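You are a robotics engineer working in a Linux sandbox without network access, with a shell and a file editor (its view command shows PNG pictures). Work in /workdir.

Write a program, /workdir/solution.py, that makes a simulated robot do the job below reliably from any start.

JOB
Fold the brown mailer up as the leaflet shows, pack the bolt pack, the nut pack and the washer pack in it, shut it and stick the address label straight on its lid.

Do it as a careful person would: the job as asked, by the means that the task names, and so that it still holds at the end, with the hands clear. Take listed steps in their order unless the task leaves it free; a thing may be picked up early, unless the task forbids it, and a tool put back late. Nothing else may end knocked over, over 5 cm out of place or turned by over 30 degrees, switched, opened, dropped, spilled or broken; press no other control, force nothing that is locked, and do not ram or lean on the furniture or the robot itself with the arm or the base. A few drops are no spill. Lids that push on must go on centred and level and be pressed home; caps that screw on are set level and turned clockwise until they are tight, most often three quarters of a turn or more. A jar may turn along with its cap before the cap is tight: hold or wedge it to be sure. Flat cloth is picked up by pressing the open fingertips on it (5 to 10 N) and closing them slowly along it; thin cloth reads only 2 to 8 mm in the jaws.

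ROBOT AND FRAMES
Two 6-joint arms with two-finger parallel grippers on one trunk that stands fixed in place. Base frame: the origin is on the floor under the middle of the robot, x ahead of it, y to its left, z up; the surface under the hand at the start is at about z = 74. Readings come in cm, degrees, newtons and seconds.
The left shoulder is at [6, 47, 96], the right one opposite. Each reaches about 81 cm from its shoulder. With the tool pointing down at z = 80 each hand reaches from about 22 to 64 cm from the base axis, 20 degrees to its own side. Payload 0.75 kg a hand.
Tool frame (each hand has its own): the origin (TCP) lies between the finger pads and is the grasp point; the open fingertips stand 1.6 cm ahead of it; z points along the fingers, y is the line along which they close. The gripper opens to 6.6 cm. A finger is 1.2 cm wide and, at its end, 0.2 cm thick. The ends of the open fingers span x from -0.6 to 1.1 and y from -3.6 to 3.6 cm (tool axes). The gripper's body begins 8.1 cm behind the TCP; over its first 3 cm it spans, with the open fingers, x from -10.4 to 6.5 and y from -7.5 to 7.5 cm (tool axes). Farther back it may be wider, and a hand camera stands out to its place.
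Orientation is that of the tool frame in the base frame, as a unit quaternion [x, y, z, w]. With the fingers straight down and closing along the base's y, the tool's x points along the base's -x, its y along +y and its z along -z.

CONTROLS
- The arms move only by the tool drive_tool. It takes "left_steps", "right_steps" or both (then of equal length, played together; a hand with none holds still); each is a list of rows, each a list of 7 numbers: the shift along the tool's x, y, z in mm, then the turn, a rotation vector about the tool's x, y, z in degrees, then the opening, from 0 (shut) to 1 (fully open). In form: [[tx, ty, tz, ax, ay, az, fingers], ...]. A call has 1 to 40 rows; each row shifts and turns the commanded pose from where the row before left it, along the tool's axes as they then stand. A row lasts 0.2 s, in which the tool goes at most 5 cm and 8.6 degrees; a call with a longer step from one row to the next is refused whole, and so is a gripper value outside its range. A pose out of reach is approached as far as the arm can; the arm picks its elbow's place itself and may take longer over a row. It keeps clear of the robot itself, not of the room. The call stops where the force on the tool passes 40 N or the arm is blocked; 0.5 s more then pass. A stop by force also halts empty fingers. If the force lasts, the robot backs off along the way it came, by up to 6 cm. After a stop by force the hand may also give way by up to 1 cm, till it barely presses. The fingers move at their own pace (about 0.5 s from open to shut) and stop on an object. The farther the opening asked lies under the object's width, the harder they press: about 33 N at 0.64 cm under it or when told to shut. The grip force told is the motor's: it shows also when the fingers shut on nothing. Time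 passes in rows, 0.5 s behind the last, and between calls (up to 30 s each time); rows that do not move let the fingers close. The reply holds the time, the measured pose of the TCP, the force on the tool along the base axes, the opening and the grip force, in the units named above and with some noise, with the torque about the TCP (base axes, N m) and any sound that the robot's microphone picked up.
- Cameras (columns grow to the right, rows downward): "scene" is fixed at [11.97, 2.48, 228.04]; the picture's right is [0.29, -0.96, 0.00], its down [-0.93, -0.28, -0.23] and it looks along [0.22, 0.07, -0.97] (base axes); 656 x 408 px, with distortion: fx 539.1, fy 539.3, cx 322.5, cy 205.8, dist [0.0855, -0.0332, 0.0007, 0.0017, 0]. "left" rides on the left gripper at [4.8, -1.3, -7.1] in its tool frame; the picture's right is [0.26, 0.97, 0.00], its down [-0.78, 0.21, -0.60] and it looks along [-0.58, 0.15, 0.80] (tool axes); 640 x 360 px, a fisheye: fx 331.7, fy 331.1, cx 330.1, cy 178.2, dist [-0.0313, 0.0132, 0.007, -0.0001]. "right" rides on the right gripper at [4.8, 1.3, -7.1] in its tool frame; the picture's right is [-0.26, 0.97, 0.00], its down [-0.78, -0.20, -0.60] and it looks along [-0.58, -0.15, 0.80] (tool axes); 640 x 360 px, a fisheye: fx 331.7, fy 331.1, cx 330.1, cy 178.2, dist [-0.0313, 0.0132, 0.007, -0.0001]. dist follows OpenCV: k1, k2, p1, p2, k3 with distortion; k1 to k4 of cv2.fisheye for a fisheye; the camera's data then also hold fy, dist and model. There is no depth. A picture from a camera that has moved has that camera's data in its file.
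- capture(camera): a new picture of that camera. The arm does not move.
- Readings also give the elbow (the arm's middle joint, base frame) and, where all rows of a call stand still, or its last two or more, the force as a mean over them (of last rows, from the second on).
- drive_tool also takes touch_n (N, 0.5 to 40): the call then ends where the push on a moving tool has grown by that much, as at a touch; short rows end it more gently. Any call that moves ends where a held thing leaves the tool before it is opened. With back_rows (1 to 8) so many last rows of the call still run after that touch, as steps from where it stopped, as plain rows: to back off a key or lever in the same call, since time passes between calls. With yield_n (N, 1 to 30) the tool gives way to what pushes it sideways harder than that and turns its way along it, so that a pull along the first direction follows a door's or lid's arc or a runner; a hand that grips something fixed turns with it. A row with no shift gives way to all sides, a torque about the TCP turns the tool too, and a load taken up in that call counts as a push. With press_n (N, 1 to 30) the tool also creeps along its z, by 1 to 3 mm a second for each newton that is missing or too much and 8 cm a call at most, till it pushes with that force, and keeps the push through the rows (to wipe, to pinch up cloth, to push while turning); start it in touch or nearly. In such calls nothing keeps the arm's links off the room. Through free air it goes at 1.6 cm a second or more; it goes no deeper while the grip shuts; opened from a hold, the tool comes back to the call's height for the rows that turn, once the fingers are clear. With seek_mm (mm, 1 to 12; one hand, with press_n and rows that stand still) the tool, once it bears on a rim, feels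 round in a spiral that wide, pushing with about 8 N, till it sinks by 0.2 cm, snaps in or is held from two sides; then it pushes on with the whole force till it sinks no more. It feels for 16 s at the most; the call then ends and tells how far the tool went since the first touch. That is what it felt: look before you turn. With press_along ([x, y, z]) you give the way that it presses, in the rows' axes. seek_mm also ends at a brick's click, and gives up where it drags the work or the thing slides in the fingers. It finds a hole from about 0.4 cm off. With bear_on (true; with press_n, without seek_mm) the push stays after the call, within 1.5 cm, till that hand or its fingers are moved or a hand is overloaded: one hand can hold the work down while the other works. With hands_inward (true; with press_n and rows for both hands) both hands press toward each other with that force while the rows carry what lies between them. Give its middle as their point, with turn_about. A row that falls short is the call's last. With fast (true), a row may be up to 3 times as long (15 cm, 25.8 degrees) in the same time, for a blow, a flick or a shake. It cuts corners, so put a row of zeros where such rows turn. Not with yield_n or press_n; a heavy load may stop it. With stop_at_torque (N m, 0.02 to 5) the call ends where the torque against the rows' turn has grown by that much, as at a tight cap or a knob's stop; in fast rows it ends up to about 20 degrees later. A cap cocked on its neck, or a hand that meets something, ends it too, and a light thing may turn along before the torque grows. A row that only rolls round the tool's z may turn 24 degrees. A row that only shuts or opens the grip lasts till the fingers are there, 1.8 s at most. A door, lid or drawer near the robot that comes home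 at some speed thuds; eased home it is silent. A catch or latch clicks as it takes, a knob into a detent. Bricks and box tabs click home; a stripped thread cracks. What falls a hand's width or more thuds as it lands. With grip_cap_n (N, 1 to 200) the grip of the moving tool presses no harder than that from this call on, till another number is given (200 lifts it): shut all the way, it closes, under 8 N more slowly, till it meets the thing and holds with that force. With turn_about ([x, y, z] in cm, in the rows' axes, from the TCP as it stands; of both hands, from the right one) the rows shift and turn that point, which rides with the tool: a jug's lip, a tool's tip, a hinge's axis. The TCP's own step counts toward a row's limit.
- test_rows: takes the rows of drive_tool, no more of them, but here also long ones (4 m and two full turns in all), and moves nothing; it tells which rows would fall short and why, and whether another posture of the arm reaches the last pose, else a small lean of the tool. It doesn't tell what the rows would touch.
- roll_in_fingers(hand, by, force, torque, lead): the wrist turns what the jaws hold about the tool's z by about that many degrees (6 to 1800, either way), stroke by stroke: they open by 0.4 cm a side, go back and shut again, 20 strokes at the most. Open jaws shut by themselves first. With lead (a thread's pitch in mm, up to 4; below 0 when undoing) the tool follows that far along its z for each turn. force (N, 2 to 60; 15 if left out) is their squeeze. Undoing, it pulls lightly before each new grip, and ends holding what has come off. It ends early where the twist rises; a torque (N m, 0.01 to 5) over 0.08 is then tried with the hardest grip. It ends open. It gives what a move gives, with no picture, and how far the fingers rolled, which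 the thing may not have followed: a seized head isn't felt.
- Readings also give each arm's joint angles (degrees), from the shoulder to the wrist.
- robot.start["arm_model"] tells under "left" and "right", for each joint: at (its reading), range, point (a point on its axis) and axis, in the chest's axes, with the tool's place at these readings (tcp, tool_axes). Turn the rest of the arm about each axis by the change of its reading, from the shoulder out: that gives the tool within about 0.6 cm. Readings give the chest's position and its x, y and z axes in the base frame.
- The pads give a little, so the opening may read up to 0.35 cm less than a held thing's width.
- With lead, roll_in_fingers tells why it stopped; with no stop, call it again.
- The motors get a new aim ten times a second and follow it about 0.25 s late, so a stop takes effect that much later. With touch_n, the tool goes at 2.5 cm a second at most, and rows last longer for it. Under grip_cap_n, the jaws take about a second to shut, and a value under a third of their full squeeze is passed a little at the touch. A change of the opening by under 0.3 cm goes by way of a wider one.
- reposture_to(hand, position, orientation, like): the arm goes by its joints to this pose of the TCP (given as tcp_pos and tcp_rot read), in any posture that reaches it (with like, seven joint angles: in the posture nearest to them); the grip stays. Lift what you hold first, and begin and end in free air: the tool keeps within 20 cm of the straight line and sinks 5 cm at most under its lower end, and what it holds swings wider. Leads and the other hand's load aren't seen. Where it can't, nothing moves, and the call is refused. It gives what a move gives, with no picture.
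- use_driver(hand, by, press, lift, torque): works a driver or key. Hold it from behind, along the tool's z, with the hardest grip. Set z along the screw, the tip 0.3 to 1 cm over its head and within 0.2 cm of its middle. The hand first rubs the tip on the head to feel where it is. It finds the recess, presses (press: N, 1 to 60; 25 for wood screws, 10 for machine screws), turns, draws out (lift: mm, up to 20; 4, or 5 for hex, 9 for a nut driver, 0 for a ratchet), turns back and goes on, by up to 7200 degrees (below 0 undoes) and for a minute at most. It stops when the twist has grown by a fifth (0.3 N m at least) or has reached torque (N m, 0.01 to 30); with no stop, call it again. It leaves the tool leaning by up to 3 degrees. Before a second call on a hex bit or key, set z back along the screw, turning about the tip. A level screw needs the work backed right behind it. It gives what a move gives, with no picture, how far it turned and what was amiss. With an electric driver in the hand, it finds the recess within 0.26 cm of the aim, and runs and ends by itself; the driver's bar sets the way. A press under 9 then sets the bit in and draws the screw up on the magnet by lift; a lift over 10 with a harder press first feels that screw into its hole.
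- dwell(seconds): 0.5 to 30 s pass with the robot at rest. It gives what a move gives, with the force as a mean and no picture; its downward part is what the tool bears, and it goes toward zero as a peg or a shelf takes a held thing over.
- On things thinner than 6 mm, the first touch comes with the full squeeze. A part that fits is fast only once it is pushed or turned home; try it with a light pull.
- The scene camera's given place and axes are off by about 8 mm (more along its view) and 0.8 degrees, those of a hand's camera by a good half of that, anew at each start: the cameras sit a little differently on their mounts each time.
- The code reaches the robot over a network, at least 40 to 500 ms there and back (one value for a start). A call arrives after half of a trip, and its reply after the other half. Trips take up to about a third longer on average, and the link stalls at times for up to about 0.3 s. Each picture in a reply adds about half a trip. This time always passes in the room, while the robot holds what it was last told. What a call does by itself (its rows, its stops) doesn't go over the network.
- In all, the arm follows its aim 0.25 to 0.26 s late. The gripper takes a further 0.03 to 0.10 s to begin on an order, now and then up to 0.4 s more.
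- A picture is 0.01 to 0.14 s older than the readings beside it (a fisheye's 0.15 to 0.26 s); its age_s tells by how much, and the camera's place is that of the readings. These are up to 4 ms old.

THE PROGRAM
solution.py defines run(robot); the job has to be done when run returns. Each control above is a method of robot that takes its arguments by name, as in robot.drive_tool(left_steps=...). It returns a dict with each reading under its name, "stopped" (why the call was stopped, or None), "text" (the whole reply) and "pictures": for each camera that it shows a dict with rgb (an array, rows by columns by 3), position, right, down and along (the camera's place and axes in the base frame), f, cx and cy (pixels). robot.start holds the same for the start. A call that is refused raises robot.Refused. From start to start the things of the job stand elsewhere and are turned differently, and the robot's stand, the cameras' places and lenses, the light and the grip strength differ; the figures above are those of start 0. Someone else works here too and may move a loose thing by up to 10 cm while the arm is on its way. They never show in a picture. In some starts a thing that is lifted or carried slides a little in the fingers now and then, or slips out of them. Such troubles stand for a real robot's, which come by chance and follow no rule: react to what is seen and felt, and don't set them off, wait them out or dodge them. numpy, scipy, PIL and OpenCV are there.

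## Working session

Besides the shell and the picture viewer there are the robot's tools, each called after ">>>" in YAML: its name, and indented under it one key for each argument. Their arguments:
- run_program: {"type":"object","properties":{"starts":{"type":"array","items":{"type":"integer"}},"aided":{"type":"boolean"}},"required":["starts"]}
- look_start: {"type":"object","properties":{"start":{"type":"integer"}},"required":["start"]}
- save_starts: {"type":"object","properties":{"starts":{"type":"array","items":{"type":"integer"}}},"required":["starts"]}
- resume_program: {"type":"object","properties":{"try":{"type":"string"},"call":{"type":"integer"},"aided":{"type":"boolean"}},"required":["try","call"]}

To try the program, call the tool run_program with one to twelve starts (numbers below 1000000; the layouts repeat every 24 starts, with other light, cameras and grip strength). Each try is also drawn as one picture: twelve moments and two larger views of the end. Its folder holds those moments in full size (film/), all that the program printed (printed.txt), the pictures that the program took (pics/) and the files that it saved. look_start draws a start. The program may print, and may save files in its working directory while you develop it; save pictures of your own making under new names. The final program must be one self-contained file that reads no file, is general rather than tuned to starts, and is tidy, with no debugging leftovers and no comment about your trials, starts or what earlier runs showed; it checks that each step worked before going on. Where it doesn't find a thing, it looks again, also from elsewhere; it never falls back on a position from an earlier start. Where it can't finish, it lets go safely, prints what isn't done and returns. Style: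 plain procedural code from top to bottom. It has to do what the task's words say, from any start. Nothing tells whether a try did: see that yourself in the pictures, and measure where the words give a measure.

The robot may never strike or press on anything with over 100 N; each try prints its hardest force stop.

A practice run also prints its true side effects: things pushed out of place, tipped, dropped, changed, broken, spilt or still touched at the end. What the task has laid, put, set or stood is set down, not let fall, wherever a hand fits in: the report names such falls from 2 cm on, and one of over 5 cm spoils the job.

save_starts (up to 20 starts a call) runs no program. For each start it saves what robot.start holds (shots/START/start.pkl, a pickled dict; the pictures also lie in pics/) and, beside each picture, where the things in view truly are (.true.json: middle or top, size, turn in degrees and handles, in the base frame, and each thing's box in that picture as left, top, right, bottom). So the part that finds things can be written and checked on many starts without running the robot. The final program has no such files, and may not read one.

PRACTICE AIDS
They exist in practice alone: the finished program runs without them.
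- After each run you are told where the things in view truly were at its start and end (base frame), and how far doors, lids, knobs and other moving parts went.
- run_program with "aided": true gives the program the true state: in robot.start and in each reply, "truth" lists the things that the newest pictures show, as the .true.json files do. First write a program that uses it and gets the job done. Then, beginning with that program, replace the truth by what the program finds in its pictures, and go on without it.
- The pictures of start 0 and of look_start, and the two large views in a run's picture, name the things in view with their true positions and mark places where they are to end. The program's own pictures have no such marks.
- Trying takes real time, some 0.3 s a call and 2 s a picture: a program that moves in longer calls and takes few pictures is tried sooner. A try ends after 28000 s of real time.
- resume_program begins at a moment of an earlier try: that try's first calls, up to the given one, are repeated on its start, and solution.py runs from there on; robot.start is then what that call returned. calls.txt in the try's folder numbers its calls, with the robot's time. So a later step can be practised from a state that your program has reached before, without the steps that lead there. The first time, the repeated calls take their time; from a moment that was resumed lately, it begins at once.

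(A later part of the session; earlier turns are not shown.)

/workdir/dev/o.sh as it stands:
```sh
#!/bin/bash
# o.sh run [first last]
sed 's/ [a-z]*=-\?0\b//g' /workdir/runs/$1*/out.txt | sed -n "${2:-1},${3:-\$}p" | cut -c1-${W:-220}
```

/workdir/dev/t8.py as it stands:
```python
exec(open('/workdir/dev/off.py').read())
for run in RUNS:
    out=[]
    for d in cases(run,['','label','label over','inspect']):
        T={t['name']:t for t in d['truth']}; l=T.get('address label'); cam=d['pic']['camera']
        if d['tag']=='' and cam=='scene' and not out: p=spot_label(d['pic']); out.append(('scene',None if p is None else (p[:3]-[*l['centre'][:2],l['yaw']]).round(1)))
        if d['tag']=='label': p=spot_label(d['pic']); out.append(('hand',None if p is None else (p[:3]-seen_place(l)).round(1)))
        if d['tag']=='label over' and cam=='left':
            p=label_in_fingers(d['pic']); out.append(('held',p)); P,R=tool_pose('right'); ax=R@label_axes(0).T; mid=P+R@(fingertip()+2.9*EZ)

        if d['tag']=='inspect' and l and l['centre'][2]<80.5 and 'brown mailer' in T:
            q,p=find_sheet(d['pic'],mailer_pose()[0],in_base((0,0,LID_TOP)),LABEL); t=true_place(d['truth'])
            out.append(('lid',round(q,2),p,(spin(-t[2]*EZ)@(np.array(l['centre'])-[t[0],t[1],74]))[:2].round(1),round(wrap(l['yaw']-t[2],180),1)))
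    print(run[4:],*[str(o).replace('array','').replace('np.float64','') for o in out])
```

```bash
cd /workdir; ls; wc -l src/*; cat src/70_lid.py; cat mk.sh; ls runs | tail -5
```

```text
data
dev
mk.sh
pics
runs
shots
solution.py
src
src_064
src_070
src_081
start0
v
    96 src/00_head.py
   240 src/10_arm.py
    82 src/20_cam.py
   203 src/30_blank.py
   120 src/40_model.py
   198 src/45_track.py
    62 src/47_sheets.py
   184 src/50_travel.py
    91 src/52_inspect.py
   160 src/55_blank.py
   313 src/60_fold.py
   198 src/65_packs.py
   150 src/70_lid.py
   166 src/75_label.py
   270 src/90_job.py
  2533 total


# ---------------------------------------------------------------- shutting the lid

TUCK = 115                      # the flap's angle as it enters: with much less it misses the tray, with much more it loses its spring


def lid_point(X, forward, up):
    """A point given from the lid's crease: toward the inside and along the lid."""
    return on_panel('lid', (X, 10.15 + up, CARD / 2 + forward))


def lid_axes(angle):
    return spin((angle + world['angles']['lid'] + world['angles']['back'] - 90) * EX)


def roll_flap(hand):
    """Take the flap from the side and turn it about its crease."""
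    def pose(angle, gap=0.0, force=0.0):
        where = lid_point(4.8 * SIGN[hand], 3.05 * sind(angle), 10 + 3.05 * cosd(angle))
        return at(lid_axes(angle) @ pointing(hand, 0, 0, 0), fingertip(), where, gap, force * unit((lid_point(0, 0, 0) - where) * [0, 1, 1]))

    first = world['angles']['flap']
    arc = [pose(angle, force=np.interp(angle, [0, 20], [0, 4])) for angle in np.r_[first:112:15, 112]]
    approach(hand, [backed(pose(first, 5.0), 7), pose(first, 5.0)] + arc)
    move(hand, [pose(first, 5.0)], 8)
    settle(hand, 0.2)
    move(hand, [pose(first)] * 4 + arc, 5)
    note('flap', hand, OTHER[hand])
    wait(SET_TIME)
    move(hand, [pose(angle) for angle in np.r_[112:60:-13, 60]] + [pose(60, 1.5)] * 3 + [backed(pose(60, 1.5), 6)], 9)
    expect(flap=63, back=86)


def turn_wing(hand):
    """Take a wing from the side and turn it past square."""
    name = hand + ' wing'

    def pose(angle, gap=0.0):
        where = lid_point(SIGN[hand] * (7.47 + 2.3 * cosd(angle)), 2.3 * sind(angle), 5.4)
        return at(lid_axes(0) @ pointing(hand, angle, 20, 180), fingertip(), where, gap)

    first = world['angles'][name]
    arc = [pose(angle) for angle in np.r_[first:110:12, 110]]
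    approach(hand, [raised(backed(pose(first, 4.5), 1), 7), pose(first, 4.5)] + arc)
    move(hand, [pose(first, 4.5)], 8)
    settle(hand, 0.2)
    move(hand, arc[:1] * 4 + arc, 5, 25)
    note('turned', hand, OTHER[hand])
    wait(SET_TIME)
    move(hand, [pose(angle) for angle in np.arange(110, 60, -12)] + [pose(62, 1.6)] * 3 + [backed(pose(62, 1.6), 6)], 8)
    expect(**{name: 62}, back=86)


def pinch_wing(hand):
    """The front finger pushes the wing on round; the rear one backs the lid."""
    R = lid_axes(0) @ pointing(hand, 0, 26, 180)

    def pose(angle, clear=0.0):
        X = 7.47 + 2.9 * cosd(angle) + (0.4 + clear) * sind(angle)
        forward = 2.9 * sind(angle) - (0.3 + clear) * cosd(angle)
        gap = forward + np.interp(angle, [118, 135], [1.5, 0.2])
        return at(R, fingertip(-gap / 2 * np.sign(R[1, 1])), lid_point(X * SIGN[hand], forward, 5.2), gap, (-SIGN[hand] * 1.5 * (angle > 80), 0, 0))

    start = shifted(pose(70), 2.5 * SIGN[hand] * EX)
    arc = [pose(angle) for angle in (70, 85, 100, 115, 128, 140, 152, 163, 172)]
    approach(hand, [raised(backed(start, 3), 2), start] + arc)
    move(hand, [start], 8)
    settle(hand, 0.2)
    move(hand, arc, 4)
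    wait(SET_TIME)
    note('wing', hand)
    clear = shifted((*arc[-3][:2], FULL_GAP, NO_PUSH), -1.3 * EY)
    move(hand, [clear, clear, backed(clear, 9)], 8)
    expect(**{hand + ' wing': 96}, back=86)


def on_lid(hand, lid, lean, gap, force):
    """The pose in which the rear fingertip lies on the lid when that is at this angle."""
    R = spin(lean * EX) @ pointing(hand, 0, 70, 180)
    where = on_panel('lid', (0.5 * SIGN[hand], 17.85, -0.15), lid=lid, back=92)
    return at(R, fingertip(gap / 2 * np.sign(R[1, 1])), where, gap, -force * EZ)


def on_flap(hand, lid, flap, lean, force, back=91.5, along=2.7):
    """The pose in which the front fingertip lies on the flap at these angles and pushes toward the lid's hinge.

    Lower down the fingers stand steeper, so that the wrist stays bent."""
    R, gap = spin(lean * EX) @ pointing(hand, 0, np.interp(lid, [30, 56], [45, 70]), 180), 4.4
    corner = lowest_tip(R, 0.0) * [1, 0, 1] - gap / 2 * np.sign(R[1, 1]) * EY
    where = on_panel('flap', (0, 20.15 + along, -0.05), lid=lid, flap=flap, back=back)
    return at(R, corner, where, gap, force * unit(lid_point(0, 0, 0) - where))


def press_home(hand, poses):
    move(hand, poses, 3)
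    note('home', hand)
    wait(SET_TIME)
    let_go(hand)
    expect(lid=92, flap=88, back=90, front=86)


def lead_lid_down(hand):
    """One fingertip pushes the flap in and leads the lid down by it, while the other hand backs the mailer;
    when the flap is in the tray, the second fingertip presses the lid home."""
    backer, known = OTHER[hand], world['angles']

    def pose(down, inward):
        lid = known['lid'] + down * (56 - known['lid'])
        return on_flap(hand, lid, known['flap'] + inward * (TUCK - known['flap']), max(-3, lid - 42), 2 * inward,
                       np.interp(down, [0, 0.25], [known['back'], 91.5]))

    stop = at(pointing(backer, -18, 34, 205), fingertip(), (SIGN[backer], 5.85, 4.0), 0.0, -1.5 * EY)
    first = raised(pose(0, 0), 1.0)
    leaning = [pose(*shares) for shares in ((0, 0.04), (0.1, 0.12), (0.28, 0.23), (0.5, 0.4))]
    entering = [pose(*shares) for shares in ((0.68, 0.62), (0.85, 0.86), (1, 1))] + [on_flap(hand, lid, TUCK, lid - 42, 2) for lid in (63, 70)]
    home = [on_flap(hand, 73, 108, 16, 2, along=2.4)]
    home += [on_lid(hand, *step) for step in ((75, 10, 4.8, 3), (78, 8, 5.8, 4), (84, 7, 5.8, 6), (90, 7, 5.8, 9), (91, 7, 5.8, 11))]
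    approach(backer, [backed(stop, 9), stop])
    line_up(hand, [backed(first, 6), first] + leaning + entering + home)
    move(hand, [first], 8)
    settle(hand, 0.2)
    move(hand, leaning, 3)
    note('lid', hand)
    if lag(hand)[2] > 1.0:
        raise Setback('the lid does not follow')
    move(backer, [stop], 6)
    note('backed', backer)
    move(hand, entering[:3], 3)
    note('tucked', hand, backer)
    move(hand, entering[3:], 3)
    note('entered', hand, backer)
    press_home(hand, home)
    move(backer, [backed(stop, 9)], 8)


def shut_lid(hand):
    """Shut the lid; if its flap is in the tray already, it only needs pressing."""
    lid = world['angles']['lid']
    if lid < 32 and strayed(world['place'], lid_place()) > 2.0:
        hold(OTHER[hand], 'high')
        slide_mailer(OTHER[hand])
        inspect(hand)
    if lid < 58:
        return lead_lid_down(hand)
    poses = [on_lid(hand, angle, 7, 5.8, np.interp(angle, [70, 91], [2, 12])) for angle in np.linspace(min(lid, 88), 91, 5)]
    line_up(hand, [raised(poses[0], 5)] + poses)
    move(hand, [raised(poses[0], 1.2)], 6)
    settle(hand, 0.2)
    press_home(hand, poses)
#!/bin/bash
# mk.sh experiment.py [try/checkpoint]
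cd /workdir; cat src/[0-9]*.py dev/devlib.py dev/common.py dev/$1 > solution.py
[ -n "$2" ] && echo "RESUME='$2'" >> solution.py
python3 -c "import ast;ast.parse(open('solution.py').read())"; date
081_start139
081_start140
081_start141
081_start142
081_start143
```

```bash
cd /workdir; cat src/65_packs.py; cat src/90_job.py; cat dev/lid.py
```

```text
# ---------------------------------------------------------------- the packs

PACKS = {'bolt pack': (7.6, 3.8, 2.0), 'nut pack': (4.8, 4.4, 1.8), 'washer pack': (5.8, 3.2, 1.8)}
BERTHS = {'bolt pack': (-2.8, 0.2, CARD), 'nut pack': (2.9, 0.2, CARD), 'washer pack': (-2.6, 0.2, CARD + 2.0)}
PARKING = [(46, 42), (56, 42), (37, 43), (51, 34.5), (41, 49.5), (52, 49.5)]
PACK_DEPTH = 1.05               # how far under a pack's top the fingertips hold it
STICKERS = {'bolt pack': (6.6, 2.4), 'nut pack': (4.1, 2.65), 'washer pack': (5.0, 2.0)}
COLOURS = {'bolt pack': ((0.24, 0.45, 0.31), 0.07), 'nut pack': ((0.52, 0.32, 0.16), 0.13), 'washer pack': ((0.19, 0.3, 0.51), 0.15)}


def spot_pack(picture, name, lift=0.0):
    """The place (x, y, yaw) at which the picture shows a pack that is this high above the table, or None."""
    colour, leeway = COLOURS[name]
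    quality, place = find_sheet(picture, np.eye(3), (world['table'] + lift + PACKS[name][2]) * EZ, STICKERS[name],
                                lambda seen: np.linalg.norm(seen / (seen.sum() + 1) - colour) < leeway)
    return place if quality > 0.5 else None


def find_packs(names):
    """Look for these packs: from where the left hand is, from above their last places, and then all over the table."""
    spots = [world['packs'][name][:2] for name in names if name in world['packs']] + [(45, 24), (33, 33), (57, 33), (33, 10), (57, 10), (45, -12)]
    missing = list(names)
    for spot in [None] + spots:
        try:
            picture = look_down('left', np.r_[spot, world['table']], 36, 15) if spot is not None else look('left')
        except Setback:
            continue
        tag('packs')
        found = {name: spot_pack(picture, name) for name in missing}
        world['packs'].update({name: place for name, place in found.items() if place is not None})
        compare_packs(found)
        missing = [name for name, place in found.items() if place is None]
        if not missing:
            return
    raise Setback('the %s was not found' % missing[0])


def check_pack_place(name):
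    """A last look from just above the pack."""
    last, place = world['packs'][name], spot_pack(look('left'), name)
    tag('pack close')
    compare_packs({name: place})
    if place is None:
        find_packs([name])
    else:
        world['packs'][name] = place
    miss = world['packs'][name] - last
    if np.hypot(*miss[:2]) > 0.4 or abs(wrap(miss[2], 180)) > 6:
        say('MOVED', name, last, world['packs'][name])
        raise Moved()
    return place is not None


def pack_grip(name, place, lean, lift=0.0, gap=0.0):
    """The pose in which the jaws hold a pack across its width, leaning back from the way (x, y, yaw) that it points."""
    along = np.array([cosd(place[2]), sind(place[2]), 0])
    R = frame(sind(lean) * along - cosd(lean) * EZ, np.cross(along, EZ))
    return np.r_[place[:2], world['table'] + PACKS[name][2] - PACK_DEPTH + lift] - R @ fingertip(), R, gap, NO_PUSH


def pack_way(name, lean, stops, askew=0, margin=0.3):
    """Poses that take a pack from where it lies through the stops (x, y, yaw, lift), or None if the arm cannot.

    Jaws that come down askew turn the pack as they shut."""
    for turn in sorted((askew, askew + 180), key=lambda turn: abs(wrap(world['packs'][name][2] + turn - stops[0][2]))):
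        place = world['packs'][name] + [0, 0, turn]
        grip = pack_grip(name, place, lean, 0, FULL_GAP)
        poses = [backed(grip, 5), grip, pack_grip(name, place, lean, 2.8)] + [pack_grip(name, stop, lean, stop[3]) for stop in stops]
        poses.append(backed(raised(poses[-1], 3, FULL_GAP - 1), 7))
        for q in fit_postures('left', poses):
            route = plan('left', poses[1:-3], 20, 60, start=(q, 1.0, NO_PUSH))
            if all(room('left', step, PACKS[name][1], False)[0] > margin for step, _, _ in route):
                return poses
    return None


def approach_pack(name, poses):
    approach('left', poses)
    if not check_pack_place(name):
        approach('left', poses)


def carry_pack(name, poses):
    for pose in poses:
        if finger_gap('left') < 1.2:
            raise Setback('the %s is not in the fingers' % name)
        move('left', [pose], 11)


def pick_pack(name, poses):
    """Grip a pack and take it through the poses, short of setting it down."""
    hand = 'left'
    approach_pack(name, poses)
    move(hand, [raised(poses[1], 1.8)], 7)
    settle(hand, 0.25)
    move(hand, [poses[1]] + [(*poses[1][:2], 0.0, NO_PUSH)] * 4, 4)
    note('gripped', hand)
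    arms[hand]['way_back'] = [raised(poses[1], 7, 0.0), raised(poses[1], 0, 0.0)]
    carry_pack(name, poses[2:-3])


def lay_pack(name, above, down):
    hand = 'left'
    carry_pack(name, [above])
    settle(hand, 0.15)
    note('over', hand)
    move(hand, [down], 3)
    note('down', hand)
    arms[hand]['way_back'] = None
    free = (*down[:2], PACKS[name][1] + 0.7, NO_PUSH)
    move(hand, [free] * 4 + [raised(free, 1.6), raised(free, 2.6, free[2] + 0.6), backed(raised(down, 3, FULL_GAP - 1), 7)], 7)


def drag_pack(name):
    """Draw a pack that cannot be gripped where it lies toward the parking places: from behind if there is room, else by its top."""
    hand, (x, y, yaw) = 'left', world['packs'][name]
    middle = np.array([x, y, world['table']])
    out, way = unit((middle - arms[hand]['points'][0]) * [1, 1, 0]), unit([42 - x, 38 - y, 0])
    extent = np.abs(spin(-yaw * EZ) @ way) @ PACKS[name] / 2
    behind, top = (middle - (extent + 1.7) * way + 0.8 * EZ, NO_PUSH), (middle + (PACKS[name][2] - 0.2) * EZ, -11 * EZ)
    slants = [-EZ, -0.3 * way - EZ, -0.55 * way - EZ, 0.55 * out - EZ, 0.8 * out - EZ, 1.1 * out - EZ, -0.3 * EX - EZ, -0.6 * EX - EZ]
    for (spot, push), z, side in product((behind, top), slants, (1, -1)):
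        R = frame(z, side * np.cross(EZ, z - 0.01 * way))
        on = (spot - R @ lowest_tip(R, 1.5), R, 1.5, push)
        off = (on[0] + 11 * way, *on[1:])
        poses = [raised(on, 6), raised(on, 2.4 if spot is behind[0] else 1.0), on, off, raised(off, 2.4), raised(off, 6)]
        if fit_postures(hand, poses):
            break
    approach_pack(name, poses)
    move(hand, poses[1:2], 8)
    settle(hand, 0.2)
    move(hand, poses[2:4], 4)
    note('dragged', hand)
    move(hand, poses[4:], 6)


def park_pack(name):
    """Lay a pack aside, pointing ahead."""
    others = [place[:2] for other, place in world['packs'].items() if other != name]
    spots = [spot for spot in PARKING if all(np.any(np.abs(place - spot) > [8.0, 6.5]) for place in others)]
    for askew, spot, lean, heading in product((0, -18, 18), spots[:2], (0, 22, -22, 40, -40), (25, 205)):
        poses = pack_way(name, lean, [(*spot, heading, 2.8), (*spot, heading, 0)], askew)
        if poses:
            pick_pack(name, poses)
            return lay_pack(name, *poses[-3:-1])
    return drag_pack(name)


def over_mailer(spot, lift):
    """A stop (x, y, yaw, lift) for a pack over a spot of the mailer's frame."""
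    return (*in_base((*spot[:2], 0))[:2], world['place'][2] + 90, lift)


def slid_in_fingers(name):
    """How far the pack that the left hand holds over the tray lies ahead of the fingertips."""
    p, R = tool_pose('left')
    tips = p + R @ fingertip()
    place = spot_pack(look('left'), name, tips[2] - world['table'] - PACKS[name][2] + PACK_DEPTH)
    tag('pack held')
    say('   in hand', name, None if place is None else (place[:2] - tips[:2]) @ mailer_pose()[0][:2, :2])
    return 0.0 if place is None else np.clip((place[:2] - tips[:2]) @ mailer_pose()[0][:2, 1], -2, 2)


def put_in_mailer(name):
    """Carry a pack over the wall and set it down in its berth, while the right hand watches the mailer."""
    berth, beside = np.array(BERTHS[name]), (-17, -0.8)
    stops = [(beside, 2.8), (beside, 6.8), (berth, 6.8), (berth, berth[2] + 2.3), (berth, berth[2])]
    for margin, lean in product((0.8, 0.3), (22, 28, 16, 34)):
        poses = pack_way(name, lean, [over_mailer(*stop) for stop in stops], margin=margin)
        if poses:
            break
    else:
        say('no pack way')
        return park_pack(name)
    say('lean', lean, margin)
    pick_pack(name, poses)
    watch_mailer(look('right'))
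    ahead = slid_in_fingers(name)
    high, above, down = (pack_grip(name, over_mailer(spot - ahead * EY, lift), lean, lift) for spot, lift in stops[2:])
    carry_pack(name, [high])
    lay_pack(name, above, down)


def is_packed(name):
    """Whether the pack is seen lying in the tray; if not, it is looked for on the table."""
    for eye in (None, (-6, -5, 24), (3, -6, 25)):
        picture = look_from('left', in_base(eye), mailer_points(['floor'])) if eye else look('left')
        tag('packed')
        for lift in dict.fromkeys((BERTHS[name][2], CARD)):
            place = spot_pack(picture, name, lift)
            if place is not None:
                compare_packs({name: place})
                if np.all(np.abs((place[:2] - world['place'][:2]) @ mailer_pose()[0][:2, :2]) < [7.5, 4.5]):
                    return True
    find_packs([name])
    return False


# ---------------------------------------------------------------- the job, step by step

def draw_back(hand, gap):
    """Take the fingers away from what they are near, by whichever way works."""
    if room(hand, joints(hand), gap)[0] < 3:
        for away in (raised(backed(here(hand, gap), 4), 3), raised(here(hand, gap), 5), backed(here(hand, gap), 4)):
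            with suppress(Setback):
                return move(hand, [here(hand, gap), here(hand, gap), away], 6, grip_cap_n=200)
    with suppress(Setback):
        move(hand, [here(hand)], grip_cap_n=200)


def put_back(hand):
    """Lay what the hand carries down where it was taken."""
    above, down = arms[hand]['way_back']
    approach(hand, [above, down])
    arms[hand]['way_back'] = None
    move(hand, [down], 4)
    free = raised(down, 0, min(FULL_GAP, finger_gap(hand) + 1.5))
    move(hand, [free] * 4 + [backed(free, 3), raised(backed(free, 3), 4)], 7)


def withdraw():
    """After a setback: a hand keeps a wall or the label and puts a pack back; otherwise it opens a little and draws back."""
    if finger_gap('left') < 1.2:
        arms['left']['way_back'] = None
    for hand in HANDS:
        if not holds(hand):
            arms[hand]['held'] = None
            draw_back(hand, 0.0 if arms[hand]['way_back'] else min(FULL_GAP, finger_gap(hand) + 1.2))
    if arms['left']['way_back']:
        with suppress(Setback):
            put_back('left')


def retire(hand):
    """Take an arm out of the way."""
    for _ in range(3):
        try:
            return go_home(hand)
        except Setback:
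            withdraw()


def succeeded(what, check):
    """What the check finds; if it cannot tell, it is made again with the empty hands out of the way."""
    for _ in range(2):
        try:
            return check()
        except Setback as setback:
            print('check after "%s": %s' % (what, setback))
            say('SETBACK in check', what, setback)
            withdraw()
            for hand in HANDS:
                if not holds(hand) and not arms[hand]['way_back']:
                    retire(hand)
    return False


def repeat(what, step, check, tries=3):
    """Do a step until the check, which looks at the outcome, finds it done."""
    spare = 4
    while tries:
        try:
            step()
        except Moved:
            if spare:
                spare -= 1
                continue
        except Setback as setback:
            print('%s: %s' % (what, setback))
            say('SETBACK', what, setback)
            withdraw()
        tries -= 1
        if succeeded(what, check):
            note('DONE ' + what)
            mark(what)
            return
        say('NOT DONE', what)
    raise GiveUp('could not ' + what)


def slide_mailer(hand):
    """Slide the mailer to its work place by the standing wall that this hand holds."""
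    turn_wall(hand, 89)
    carry(hand, world['bench'])
    turn_wall(hand, 89, 10)


def fold(what, hand, grip, steps, goals, tries=3):
    """Have the other hand hold the mailer by this grip, if one is named, and do the steps till the creases are within their goals."""
    def step():
        if grip:
            hold(OTHER[hand], grip)
            if strayed(world['place'], world['bench']) > 2.5:
                slide_mailer(OTHER[hand])
                inspect(hand)
        for action, *details in steps:
            action(hand, *details)

    def check():
        inspect(OTHER[hand] if holds(hand) else hand, goals)
        return within(goals, world['angles'])

    repeat(what, step, check, tries)


def survey():
    """Find the blank, calibrate the arms and their cameras on it, and find the other things."""
    for hand in HANDS:
        go_home(hand)
    scene = look('scene')
    foot, label = leaflet_foot([scene]), spot_label(scene)
    if foot:
        mark_leaflet(foot)
    if label is not None:
        mark_label(label)
    world['place'] = find_blank(scene)
    pictures = []
    for hand in HANDS:
        views = [look(hand) for q in calibration_views(hand, in_base((0, 4, 0))) if swing_to(hand, q, FULL_GAP)]
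        pictures += views or [look(hand)]
        go_home(hand)
    world['place'], shares = calibrate(pictures, world['place'])
    say('shares', shares, [picture['camera'][0] for picture in pictures], [arms[hand]['offsets'] for hand in HANDS])
    world['calibrated'] = all(sum(share > 0.75 for share, picture in zip(shares, pictures) if picture['camera'] == hand) >= 3 for hand in HANDS)
    world['table edge'] = min(29.0, outline_at(world['place'])[:, 0].min())
    calibrated()
    foot = leaflet_foot(pictures, foot) or foot
    say('leaflet', foot)
    if foot is None:
        raise Setback('the leaflet was not found')
    mark_leaflet(foot)
    find_label()
    go_home('right')
    find_packs(PACKS)


def clear_table():
    """Lay the packs aside and slide the blank to its place."""
    def parked(name):
        find_packs([name])
        return world['packs'][name][1] > 34

    for name in sorted(PACKS, key=lambda name: -world['packs'][name][1]):
        if world['packs'][name][1] < 39:
            repeat('lay the %s aside' % name, lambda: park_pack(name), lambda: parked(name), 4)

    def in_place():
        try:
            inspect('left')
        except Setback:
            for hand in HANDS:
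                retire(hand)
            world['place'] = find_blank(look('scene'))
            inspect('left')
        miss = world['place'] - first_place()
        return np.hypot(*miss[:2]) < 1.0 and abs(wrap(miss[2])) < 3.5

    say('first place', first_place())
    repeat('slide the blank to its place', lambda: slide_blank(first_place()), in_place, 10)
    retire('left')


def raise_front(hand):
    if world['angles']['front'] < 55:
        grip_low_front(hand)
    else:
        hold(hand, 'front')
    seat_wall(hand)
    overfold(hand)


def raise_back(hand):
    if world['angles']['back'] < 35:
        if not holds(OTHER[hand]):
            hold(OTHER[hand], 'front')
        grip_back_wall(hand)
    else:
        hold(hand, 'back')
    seat_wall(hand)
    world['bench'] = tray_place('right')
    carry(hand, world['bench'])
    overfold(hand)
    turn_wall(hand, 89, 10)


def bring(hand, grip, place):
    """Make this the mailer's work place and take it there."""
    def step():
        hold(hand, grip)
        slide_mailer(hand)

    def check():
        inspect(OTHER[hand])
        return strayed(world['place'], place) < 2.5

    world['bench'] = place
    repeat('move the mailer', step, check)


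def fold_tray():
    fold('lift the front wall', 'right', None, [(pinch_front_up, 42)], {'front': (22, 180)}, 4)
    fold('raise the front wall', 'right', None, [(raise_front,)], {'front': (62, 110)})
    fold('raise the back wall', 'left', None, [(raise_back,)], {'back': (62, 110)})
    fold('square the front wall', 'right', 'back', [(flatten_front,)], {'front': (80, 105)})
    for hand, grip in (('right', 'back'), ('left', 'front')):
        if hand == 'left':
            bring('right', grip, tray_place(hand))
        for wall in ('back', 'front'):
            ear = '%s %s ear' % (hand, wall)
            fold('turn the %s in' % ear, hand, grip, [(fold_ear, wall, 145 if wall == 'back' else 142)], {ear: (72, 115)})
        square = [(flatten_front, 93)] if grip == 'back' else []
        fold('raise the %s wall' % hand, hand, grip, square + [(raise_side,)], {hand + ' outer': (38, 95)})
        fold('roll the %s wall in' % hand, hand, grip, [(roll_side,)], {hand + ' outer': (70, 105), hand + ' top': (70, 120), hand + ' inner': (70, 120)})
        world['locked'].add(hand)


def pack_mailer():
    def step(name):
        post_watcher('right', (27, -6, 27))
        if strayed(world['place'], lid_place()) > 3.0:
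            bring('right', 'high', lid_place())
            post_watcher('right', (27, -6, 27))
        put_in_mailer(name)

    bring('right', 'front', lid_place())
    for name in PACKS:
        repeat('pack the ' + name, lambda: step(name), lambda: is_packed(name), 5)
    retire('left')


def shut_mailer():
    fold('bend the flap', 'left', 'high', [(roll_flap,)], {'flap': (50, 100)})
    for hand in HANDS:
        fold('bend the %s wing' % hand, hand, 'high', [(turn_wing,)], {hand + ' wing': (48, 120)})
        fold('turn the %s wing in' % hand, hand, 'high', [(pinch_wing,)], {hand + ' wing': (88, 120)})
    fold('shut the lid', 'right', None, [(shut_lid,)], {'lid': (86, 110)}, 4)


def label_mailer():
    repeat('take the label', fetch_label, label_is_held)
    repeat('stick the label straight on the lid', stick_label, label_is_on, 2)


def find_things():
    world.update(angles=dict.fromkeys(CREASES, 0.0), seen=dict.fromkeys(CREASES, 0.0), calibrated=False)
    repeat('find the things', survey, lambda: world['calibrated'], 4)


def job(robot):
    stages = [('find the things', find_things), ('clear the table', clear_table), ('fold the tray', fold_tray), ('pack the packs', pack_mailer),
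              ('shut the mailer', shut_mailer), ('stick the label on', label_mailer)]
    set_up_arms(robot)
    try:
        while stages:
            stages[0][1]()
            stages.pop(0)
        print('The mailer is folded, packed, shut and labelled.')
    except Exception as trouble:
        print('Stopped (%s). Not done: %s.' % (trouble, ', '.join(what for what, _ in stages)))
        say('FAILED', repr(trouble), '' if isinstance(trouble, GiveUp) else traceback.format_exc())
    for hand in HANDS:
        with suppress(Setback, robot.Refused):
            if arms[hand]['way_back']:
                put_back(hand)
        with suppress(Setback, robot.Refused):
            retire(hand)
exec(open('/workdir/dev/vis.py').read().replace('def main','def main0'))
def main(robot):
    world['clicked']=False; world['locked']=set(world['locked'])
    anchor(HANDS)
    fold('shut the lid', 'right', None, [(shut_lid,)], {'lid': (86, 110)}, 1)
RESUME='071_start%s/turn_the_right_wing_in'%re.search(r'start(\d+)',os.getcwd())[1]
```

```bash
cd /workdir; ./mk.sh lid.py; cat src/55_blank.py | sed -n 1,60p; cat /tmp/o.sh; cat /tmp/t8.py
```

```text
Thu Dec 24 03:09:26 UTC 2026


# ---------------------------------------------------------------- taking stock of the table

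def calibration_views(hand, centre):
    """Postures that show the blank to the hand's camera from several sides."""
    s, views, (lens, mount) = SIGN[hand], [], camera_on_tool(hand)
    out = unit((centre - arms[hand]['points'][0]) * [1, 1, 0])
    across = np.cross(EZ, out)
    for roll, tilt, side, distance in ((-20, 10, 0, 27), (40, 5, 22, 26), (95, 25, -10, 30), (115, 30, 5, 26), (30, 15, -28, 27)):
        for more, farther in ((0, 0), (0, 3), (-10, 2), (10, 5), (-10, 6), (-20, 3), (20, 9)):
            R = spin(-s * side * out) @ spin(-(tilt + more) * across) @ frame(-EZ, spin(s * (50 - roll) * EZ) @ across)
            p = centre - R @ (lens + (distance + farther) * mount[:, 2])
            q = solve(hand, p, R, [50, 30, 80, 0, 60, 0])
            if q is not None and p[2] > world['table'] + 10 and clear_of_obstacles(hand, q, FULL_GAP):
                views.append(q)
                break
    return views


def find_blank(scene):
    """The blank's rough place, from the scene picture or else from a hand's camera."""
    for hand in (None, *HANDS):
        picture = look_down(hand, np.array([38, 0, world['table']]), 42, 18) if hand else scene
        place, area = search_blank(picture, np.arange(0, 360, 6.0))
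        say('blank', place, area)
        if area > 550:
            return place
    raise Setback('the blank was not found')


def leaflet_foot(pictures, near=None):
    """The point and the direction of the leaflet's lower edge, 1 cm above the table, from where white paper borders on the mat."""
    points = []
    for picture in pictures:
        _, mat, smooth = card_and_mat(picture)
        light = smooth.min(axis=2)
        white = (light > 1.3 * np.median(smooth[mat].max(axis=1))) & (light > 0.72 * smooth.max(axis=2))
        white = cv2.morphologyEx(white.astype(np.uint8), cv2.MORPH_OPEN, np.ones((2, 2), np.uint8))
        y, x = np.nonzero((cv2.dilate(white, np.ones((3, 3), np.uint8)) > white) & (cv2.dilate(mat.astype(np.uint8), np.ones((5, 5), np.uint8)) > 0))
        if len(x):
            points.append(on_plane(camera_pose(picture), to_rays(picture, np.c_[x, y]), world['table'] + 1.0)[:, :2])
    points = np.unique(np.round(np.vstack(points + [np.zeros((0, 2))]) * 2), axis=0) / 2
    points = points[(np.abs(points[:, 1]) < 45) & (np.abs(points[:, 0] - (near[0][0] if near else 68)) < (8 if near else 22))]
    best = (16, None)
    for slant in np.arange(-16, 17, 1.0):
        along, across = (points @ spin(slant * EZ)[:2, :2]).T[::-1]
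        for x in np.arange(46, 90, 0.5):
            covered = np.unique(np.round(along[np.abs(across - x) < 0.6]))
            score = len(covered) - 0.6 * max(0, x - 76) * 2
            if score > best[0]:
                best = (score, (spin(slant * EZ) @ [x, np.median(covered), 0] + world['table'] * EZ, slant))
    return best[1]


def mark_leaflet(foot):
    world['leaflet'] = foot
    axes = spin(foot[1] * EZ) @ spin(28 * EY)
    world['obstacles']['leaflet'] = (foot[0] + EZ + axes @ [5, 0, 15], axes, np.array([5, 27, 17]))

#!/bin/bash
for d in "$@"; do echo == $d; cat /workdir/runs/$d/out.txt | sed -E 's/ (lfe|lbe|low|lwt|liw|rfe|rbe|row|rwt|riw|llw|rlw)=[^ ]*//g' | grep -v -E "^CHECK|^END" | cut -c1-170; done
import pickle,numpy as np,sys,glob
for r in sys.argv[1:]:
    L=pickle.load(open(glob.glob('/workdir/runs/%s*/log.pkl'%r)[0],'rb'))
    print(r)
    for e in L:
        if 472<e["n"]<497 and 'right_joint angles' in e['r']:
            T={t['name']:t for t in e['r'].get('truth') or []}
            g=lambda n:T.get('brown mailer '+n,{}).get('now')
            print(e['n'],e['name'][:5],e['k'].get('hand','')[:1],e['r']['clock'],e['r']['right_tcp_pos'],e['r']['right_finger_gap'],e['r']['right_gripper_force'],'lid',g('lid'),'flap',g('tuck flap'),'back',g('back wall'),T.get('brown mailer',{}).get('centre'),T.get('brown mailer',{}).get('tilt'))
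```

>>> resume_program:
  try: "071_start107"
  call: 465
  aided: true

```text
start 107: the program ran to its end; ended at 947 s after 42 calls; force stops 0; side effects: none; picture: runs/082_start107/film.png
truly, at the start (base frame, cm): brown mailer middle [30.1, 2.2, 74.1], turned -82.0 degrees; bolt pack middle [46.0, 26.0, 75.0], turned 56.0 degrees; brown mailer inside top [30.5, 2.3, 74.3], turned -82.0 degrees; nut pack middle [60.7, 34.5, 74.9], turned 49.0 degrees; washer pack middle [49.6, 16.9, 74.9], turned -40.0 degrees; address label middle [43.7, -35.5, 81.5], turned -99.0 degrees; brown mailer right back ear middle [39.0, -7.1, 74.1], turned to 0.0 degrees (shut 90.0, open 0.0); brown mailer right outer wall middle [31.7, -8.8, 74.1], turned to -0.0 degrees (shut 90.0, open 0.0); brown mailer right wall top middle [32.1, -11.6, 74.1], turned to -0.0 degrees (shut 90.0, open 0.0); brown mailer back wall middle [37.7, 3.3, 74.1], turned to -0.0 degrees (shut 90.0, open 0.0); brown mailer right inner wall middle [32.5, -14.3, 74.1], turned to 0.0 degrees (shut 90.0, open 0.0); brown mailer right lid wing middle [46.5, -4.7, 74.1], turned to 0.0 degrees (shut 90.0, open 0.0); brown mailer right front ear middle [24.1, -9.2, 74.1], turned to -0.0 degrees (shut 90.0, open 0.0); brown mailer lid middle [45.1, 4.4, 74.1], turned to -0.0 degrees (shut 90.0, open 0.0); brown mailer front wall middle [22.5, 1.1, 74.1], turned to 0.0 degrees (shut 90.0, open 0.0); brown mailer left back ear middle [36.0, 13.7, 74.1], turned to 0.0 degrees (shut 90.0, open 0.0)
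truly, at the end (base frame, cm): brown mailer middle [41.7, 1.3, 74.1], turned -90.0 degrees; brown mailer inside top [42.1, 1.3, 74.3], turned -90.0 degrees; address label middle [43.7, -35.5, 81.5], turned -99.0 degrees; brown mailer left wall top middle [41.7, 9.6, 79.1], turned to 94.6 degrees (shut 90.0, open 0.0); brown mailer left lid wing middle [41.7, 8.6, 77.1], turned to 95.7 degrees (shut 90.0, open 0.0); brown mailer left outer wall middle [41.7, 9.9, 76.7], turned to 89.5 degrees (shut 90.0, open 0.0); brown mailer left inner wall middle [41.7, 9.2, 76.7], turned to 84.6 degrees (shut 90.0, open 0.0); brown mailer back wall middle [46.8, 1.3, 76.7], turned to 91.5 degrees (shut 90.0, open 0.0); brown mailer lid middle [41.7, 1.3, 78.9], turned to 91.1 degrees (shut 90.0, open 0.0); brown mailer right wall top middle [41.7, -7.0, 79.1], turned to 94.6 degrees (shut 90.0, open 0.0); brown mailer tuck flap middle [36.8, 1.3, 76.5], turned to 88.4 degrees (shut 90.0, open 0.0); brown mailer right lid wing middle [41.7, -5.9, 77.1], turned to 96.6 degrees (shut 90.0, open 0.0); brown mailer front wall middle [36.5, 1.3, 76.6], turned to 88.9 degrees (shut 90.0, open 0.0); brown mailer right inner wall middle [41.7, -6.6, 76.7], turned to 84.5 degrees (shut 90.0, open 0.0); brown mailer right outer wall middle [41.7, -7.3, 76.7], turned to 89.5 degrees (shut 90.0, open 0.0); leaflet middle [69.3, -14.0, 87.3], turned -95.0 degrees
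truly, parts that move: brown mailer right back ear turns from 90 (shut) to 0 (open) degrees: 0 at the start, 0 to 0 on the way, 0 at the end; brown mailer right outer wall turns from 90 (shut) to 0 (open) degrees: -0 at the start, -0 to 89.5 on the way, 89.5 at the end; brown mailer right wall top turns from 90 (shut) to 0 (open) degrees: -0 at the start, -0 to 94.6 on the way, 94.6 at the end; brown mailer back wall turns from 90 (shut) to 0 (open) degrees: -0 at the start, -0 to 91.6 on the way, 91.5 at the end; brown mailer right inner wall turns from 90 (shut) to 0 (open) degrees: 0 at the start, 0 to 84.5 on the way, 84.5 at the end; brown mailer right lid wing turns from 90 (shut) to 0 (open) degrees: 0 at the start, 0 to 96.7 on the way, 96.6 at the end; brown mailer right front ear turns from 90 (shut) to 0 (open) degrees: -0 at the start, -0 to -0 on the way, -0 at the end; brown mailer lid turns from 90 (shut) to 0 (open) degrees: -0 at the start, -0.8 to 91.2 on the way, 91.1 at the end
```

```bash
cd /workdir; /tmp/o.sh 082_start107; python3 /tmp/t8.py 082; ls runs/082_start107/pics
```

```text
== 082_start107
   line 476 [ 43.2   2.  -89. ] q0.55 err[ 0.   0.1 -0. ] {'back': (85, 85), 'lid': (0, -1)}
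   inspect 481 [ 43.2   2.  -89.7] q0.94 err[-0.   0.1 -0.7] {'back': (85, 85), 'lid': (0, -1)}
   line 487 [ 43.2   2.1 -89.2] q0.91 err[ 0.   0.1 -0.2] {'back': (85, 85), 'lid': (0, -1)}
490 t915 lid r lag[ 0.7 -0.2  0.5] F[10  7  1] g4.44 | ([43.6, 2.2, 74.1], -89.0, 0) fw=90 bw=92 l=16 tf=94
491 t918 backed l lag[-0.1  0.1  0.3] F[-12   9   6] g0.00 BODY lid 0.1 | ([43.5, 2.1, 74.1], -89.0, 0) fw=90 bw=92 l=16 tf=95
492 t920 tucked r lag[ 0.5 -0.1  0.5] F[-8 -8  5] g4.40 l lag[-0.1 -0.   0.2] F[-10   7   4] g0.00 | ([43.5, 2.1, 74.1], -89.0, 0) fw=90 bw=92 l=43 tf=119
493 t922 entered r lag[ 0.7 -0.1  0.6] F[ 4  7 -1] g4.40 l lag[-0.1 -0.1  0.3] F[-10   7   4] g0.00 | ([43.5, 2.1, 74.1], -89.0, 0) fw=90 bw=92 l=56 tf=122
494 t925 home r lag[ 0.2 -0.2  0.1] F[-2 -4 17] g5.81 | ([41.7, 1.3, 74.1], -90.0, 0) fw=89 bw=92 l=91 tf=88
   inspect 504 [ 41.3   1.3 -89.9] q0.98 err[ 0.   0.2 -0. ] {'lid': (89, 91), 'back': (91, 92)}
   inspect 507 [ 41.3   1.2 -90. ] q0.99 err[ 0.  0. -0.] {'lid': (88, 91), 'back': (91, 92)}
507 t947 DONE shut the lid  | ([41.7, 1.3, 74.1], -90.0, 0) fw=89 bw=92 l=91 tf=88
082
473 drive  889.3 [39.94, -9.89, 94.22] 4.4 0.1 lid -0.6 flap 62.9 back 85.0 [43.6, 2.2, 74.1] 0
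474 repos r 894.0 [50.85, -3.08, 99.0] 4.4 0.0 lid -0.6 flap 62.9 back 85.0 [43.6, 2.2, 74.1] 0
475 dwell  895.3 [50.86, -3.09, 99.0] 4.4 0.1 lid -0.6 flap 62.9 back 85.0 [43.6, 2.2, 74.1] 0
477 drive  897.0 [50.85, -3.12, 99.11] 6.59 0.1 lid -0.6 flap 62.9 back 85.0 [43.6, 2.2, 74.1] 0
478 repos r 898.4 [42.24, -6.89, 108.24] 6.59 0.1 lid -0.6 flap 62.9 back 85.0 [43.6, 2.2, 74.1] 0
479 repos r 899.7 [38.53, -8.99, 93.2] 6.59 0.0 lid -0.6 flap 62.9 back 85.0 [43.6, 2.2, 74.1] 0
480 dwell  901.0 [38.52, -9.07, 93.1] 6.59 0.0 lid -0.6 flap 62.9 back 85.0 [43.6, 2.2, 74.1] 0
482 repos l 902.5 [38.5, -9.08, 93.07] 6.59 0.1 lid -0.6 flap 62.9 back 85.0 [43.6, 2.2, 74.1] 0
483 drive  903.7 [38.44, -9.19, 92.94] 4.4 0.1 lid -0.6 flap 62.9 back 85.0 [43.6, 2.2, 74.1] 0
484 repos r 905.0 [42.15, -6.89, 108.1] 4.4 0.0 lid -0.6 flap 62.9 back 85.0 [43.6, 2.2, 74.1] 0
485 repos r 906.4 [51.0, -3.07, 98.95] 4.4 0.2 lid -0.6 flap 62.9 back 85.0 [43.6, 2.2, 74.1] 0
486 dwell  907.7 [51.05, -3.0, 98.99] 4.4 0.0 lid -0.6 flap 62.9 back 85.0 [43.6, 2.2, 74.1] 0
488 drive  909.9 [51.06, 1.06, 94.83] 4.4 0.0 lid -0.6 flap 62.9 back 85.0 [43.6, 2.2, 74.1] 0
489 drive  911.0 [51.11, 1.09, 94.59] 4.4 0.1 lid -0.6 flap 62.9 back 85.0 [43.6, 2.2, 74.1] 0
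490 drive  915.2 [45.28, 0.85, 90.05] 4.44 1.0 lid 15.7 flap 94.2 back 91.5 [43.6, 2.2, 74.1] 0
491 drive  917.5 [45.18, 0.89, 90.03] 4.44 1.0 lid 15.6 flap 95.1 back 91.6 [43.5, 2.1, 74.1] 0
492 drive  920.3 [42.16, 2.02, 85.07] 4.4 0.9 lid 43.0 flap 118.9 back 91.5 [43.5, 2.1, 74.1] 0
493 drive  921.9 [41.25, 1.7, 82.98] 4.4 1.7 lid 56.0 flap 122.3 back 91.5 [43.5, 2.1, 74.1] 0
494 drive  925.2 [38.44, 0.98, 80.9] 5.81 0.0 lid 91.2 flap 88.4 back 91.5 [41.7, 1.3, 74.1] 0
495 dwell  930.0 [38.44, 0.99, 80.89] 5.81 0.1 lid 91.2 flap 88.3 back 91.5 [41.7, 1.3, 74.1] 0
496 drive  932.1 [36.94, -1.12, 88.49] 5.81 0.0 lid 91.1 flap 88.4 back 91.5 [41.7, 1.3, 74.1] 0
521_right.json
521_right.png
532_right.json
532_right.png
537_right.json
537_right.png
543_right.json
543_right.png
558_right.json
558_right.png
561_right.json
561_right.png
564_right.json
564_right.png
```

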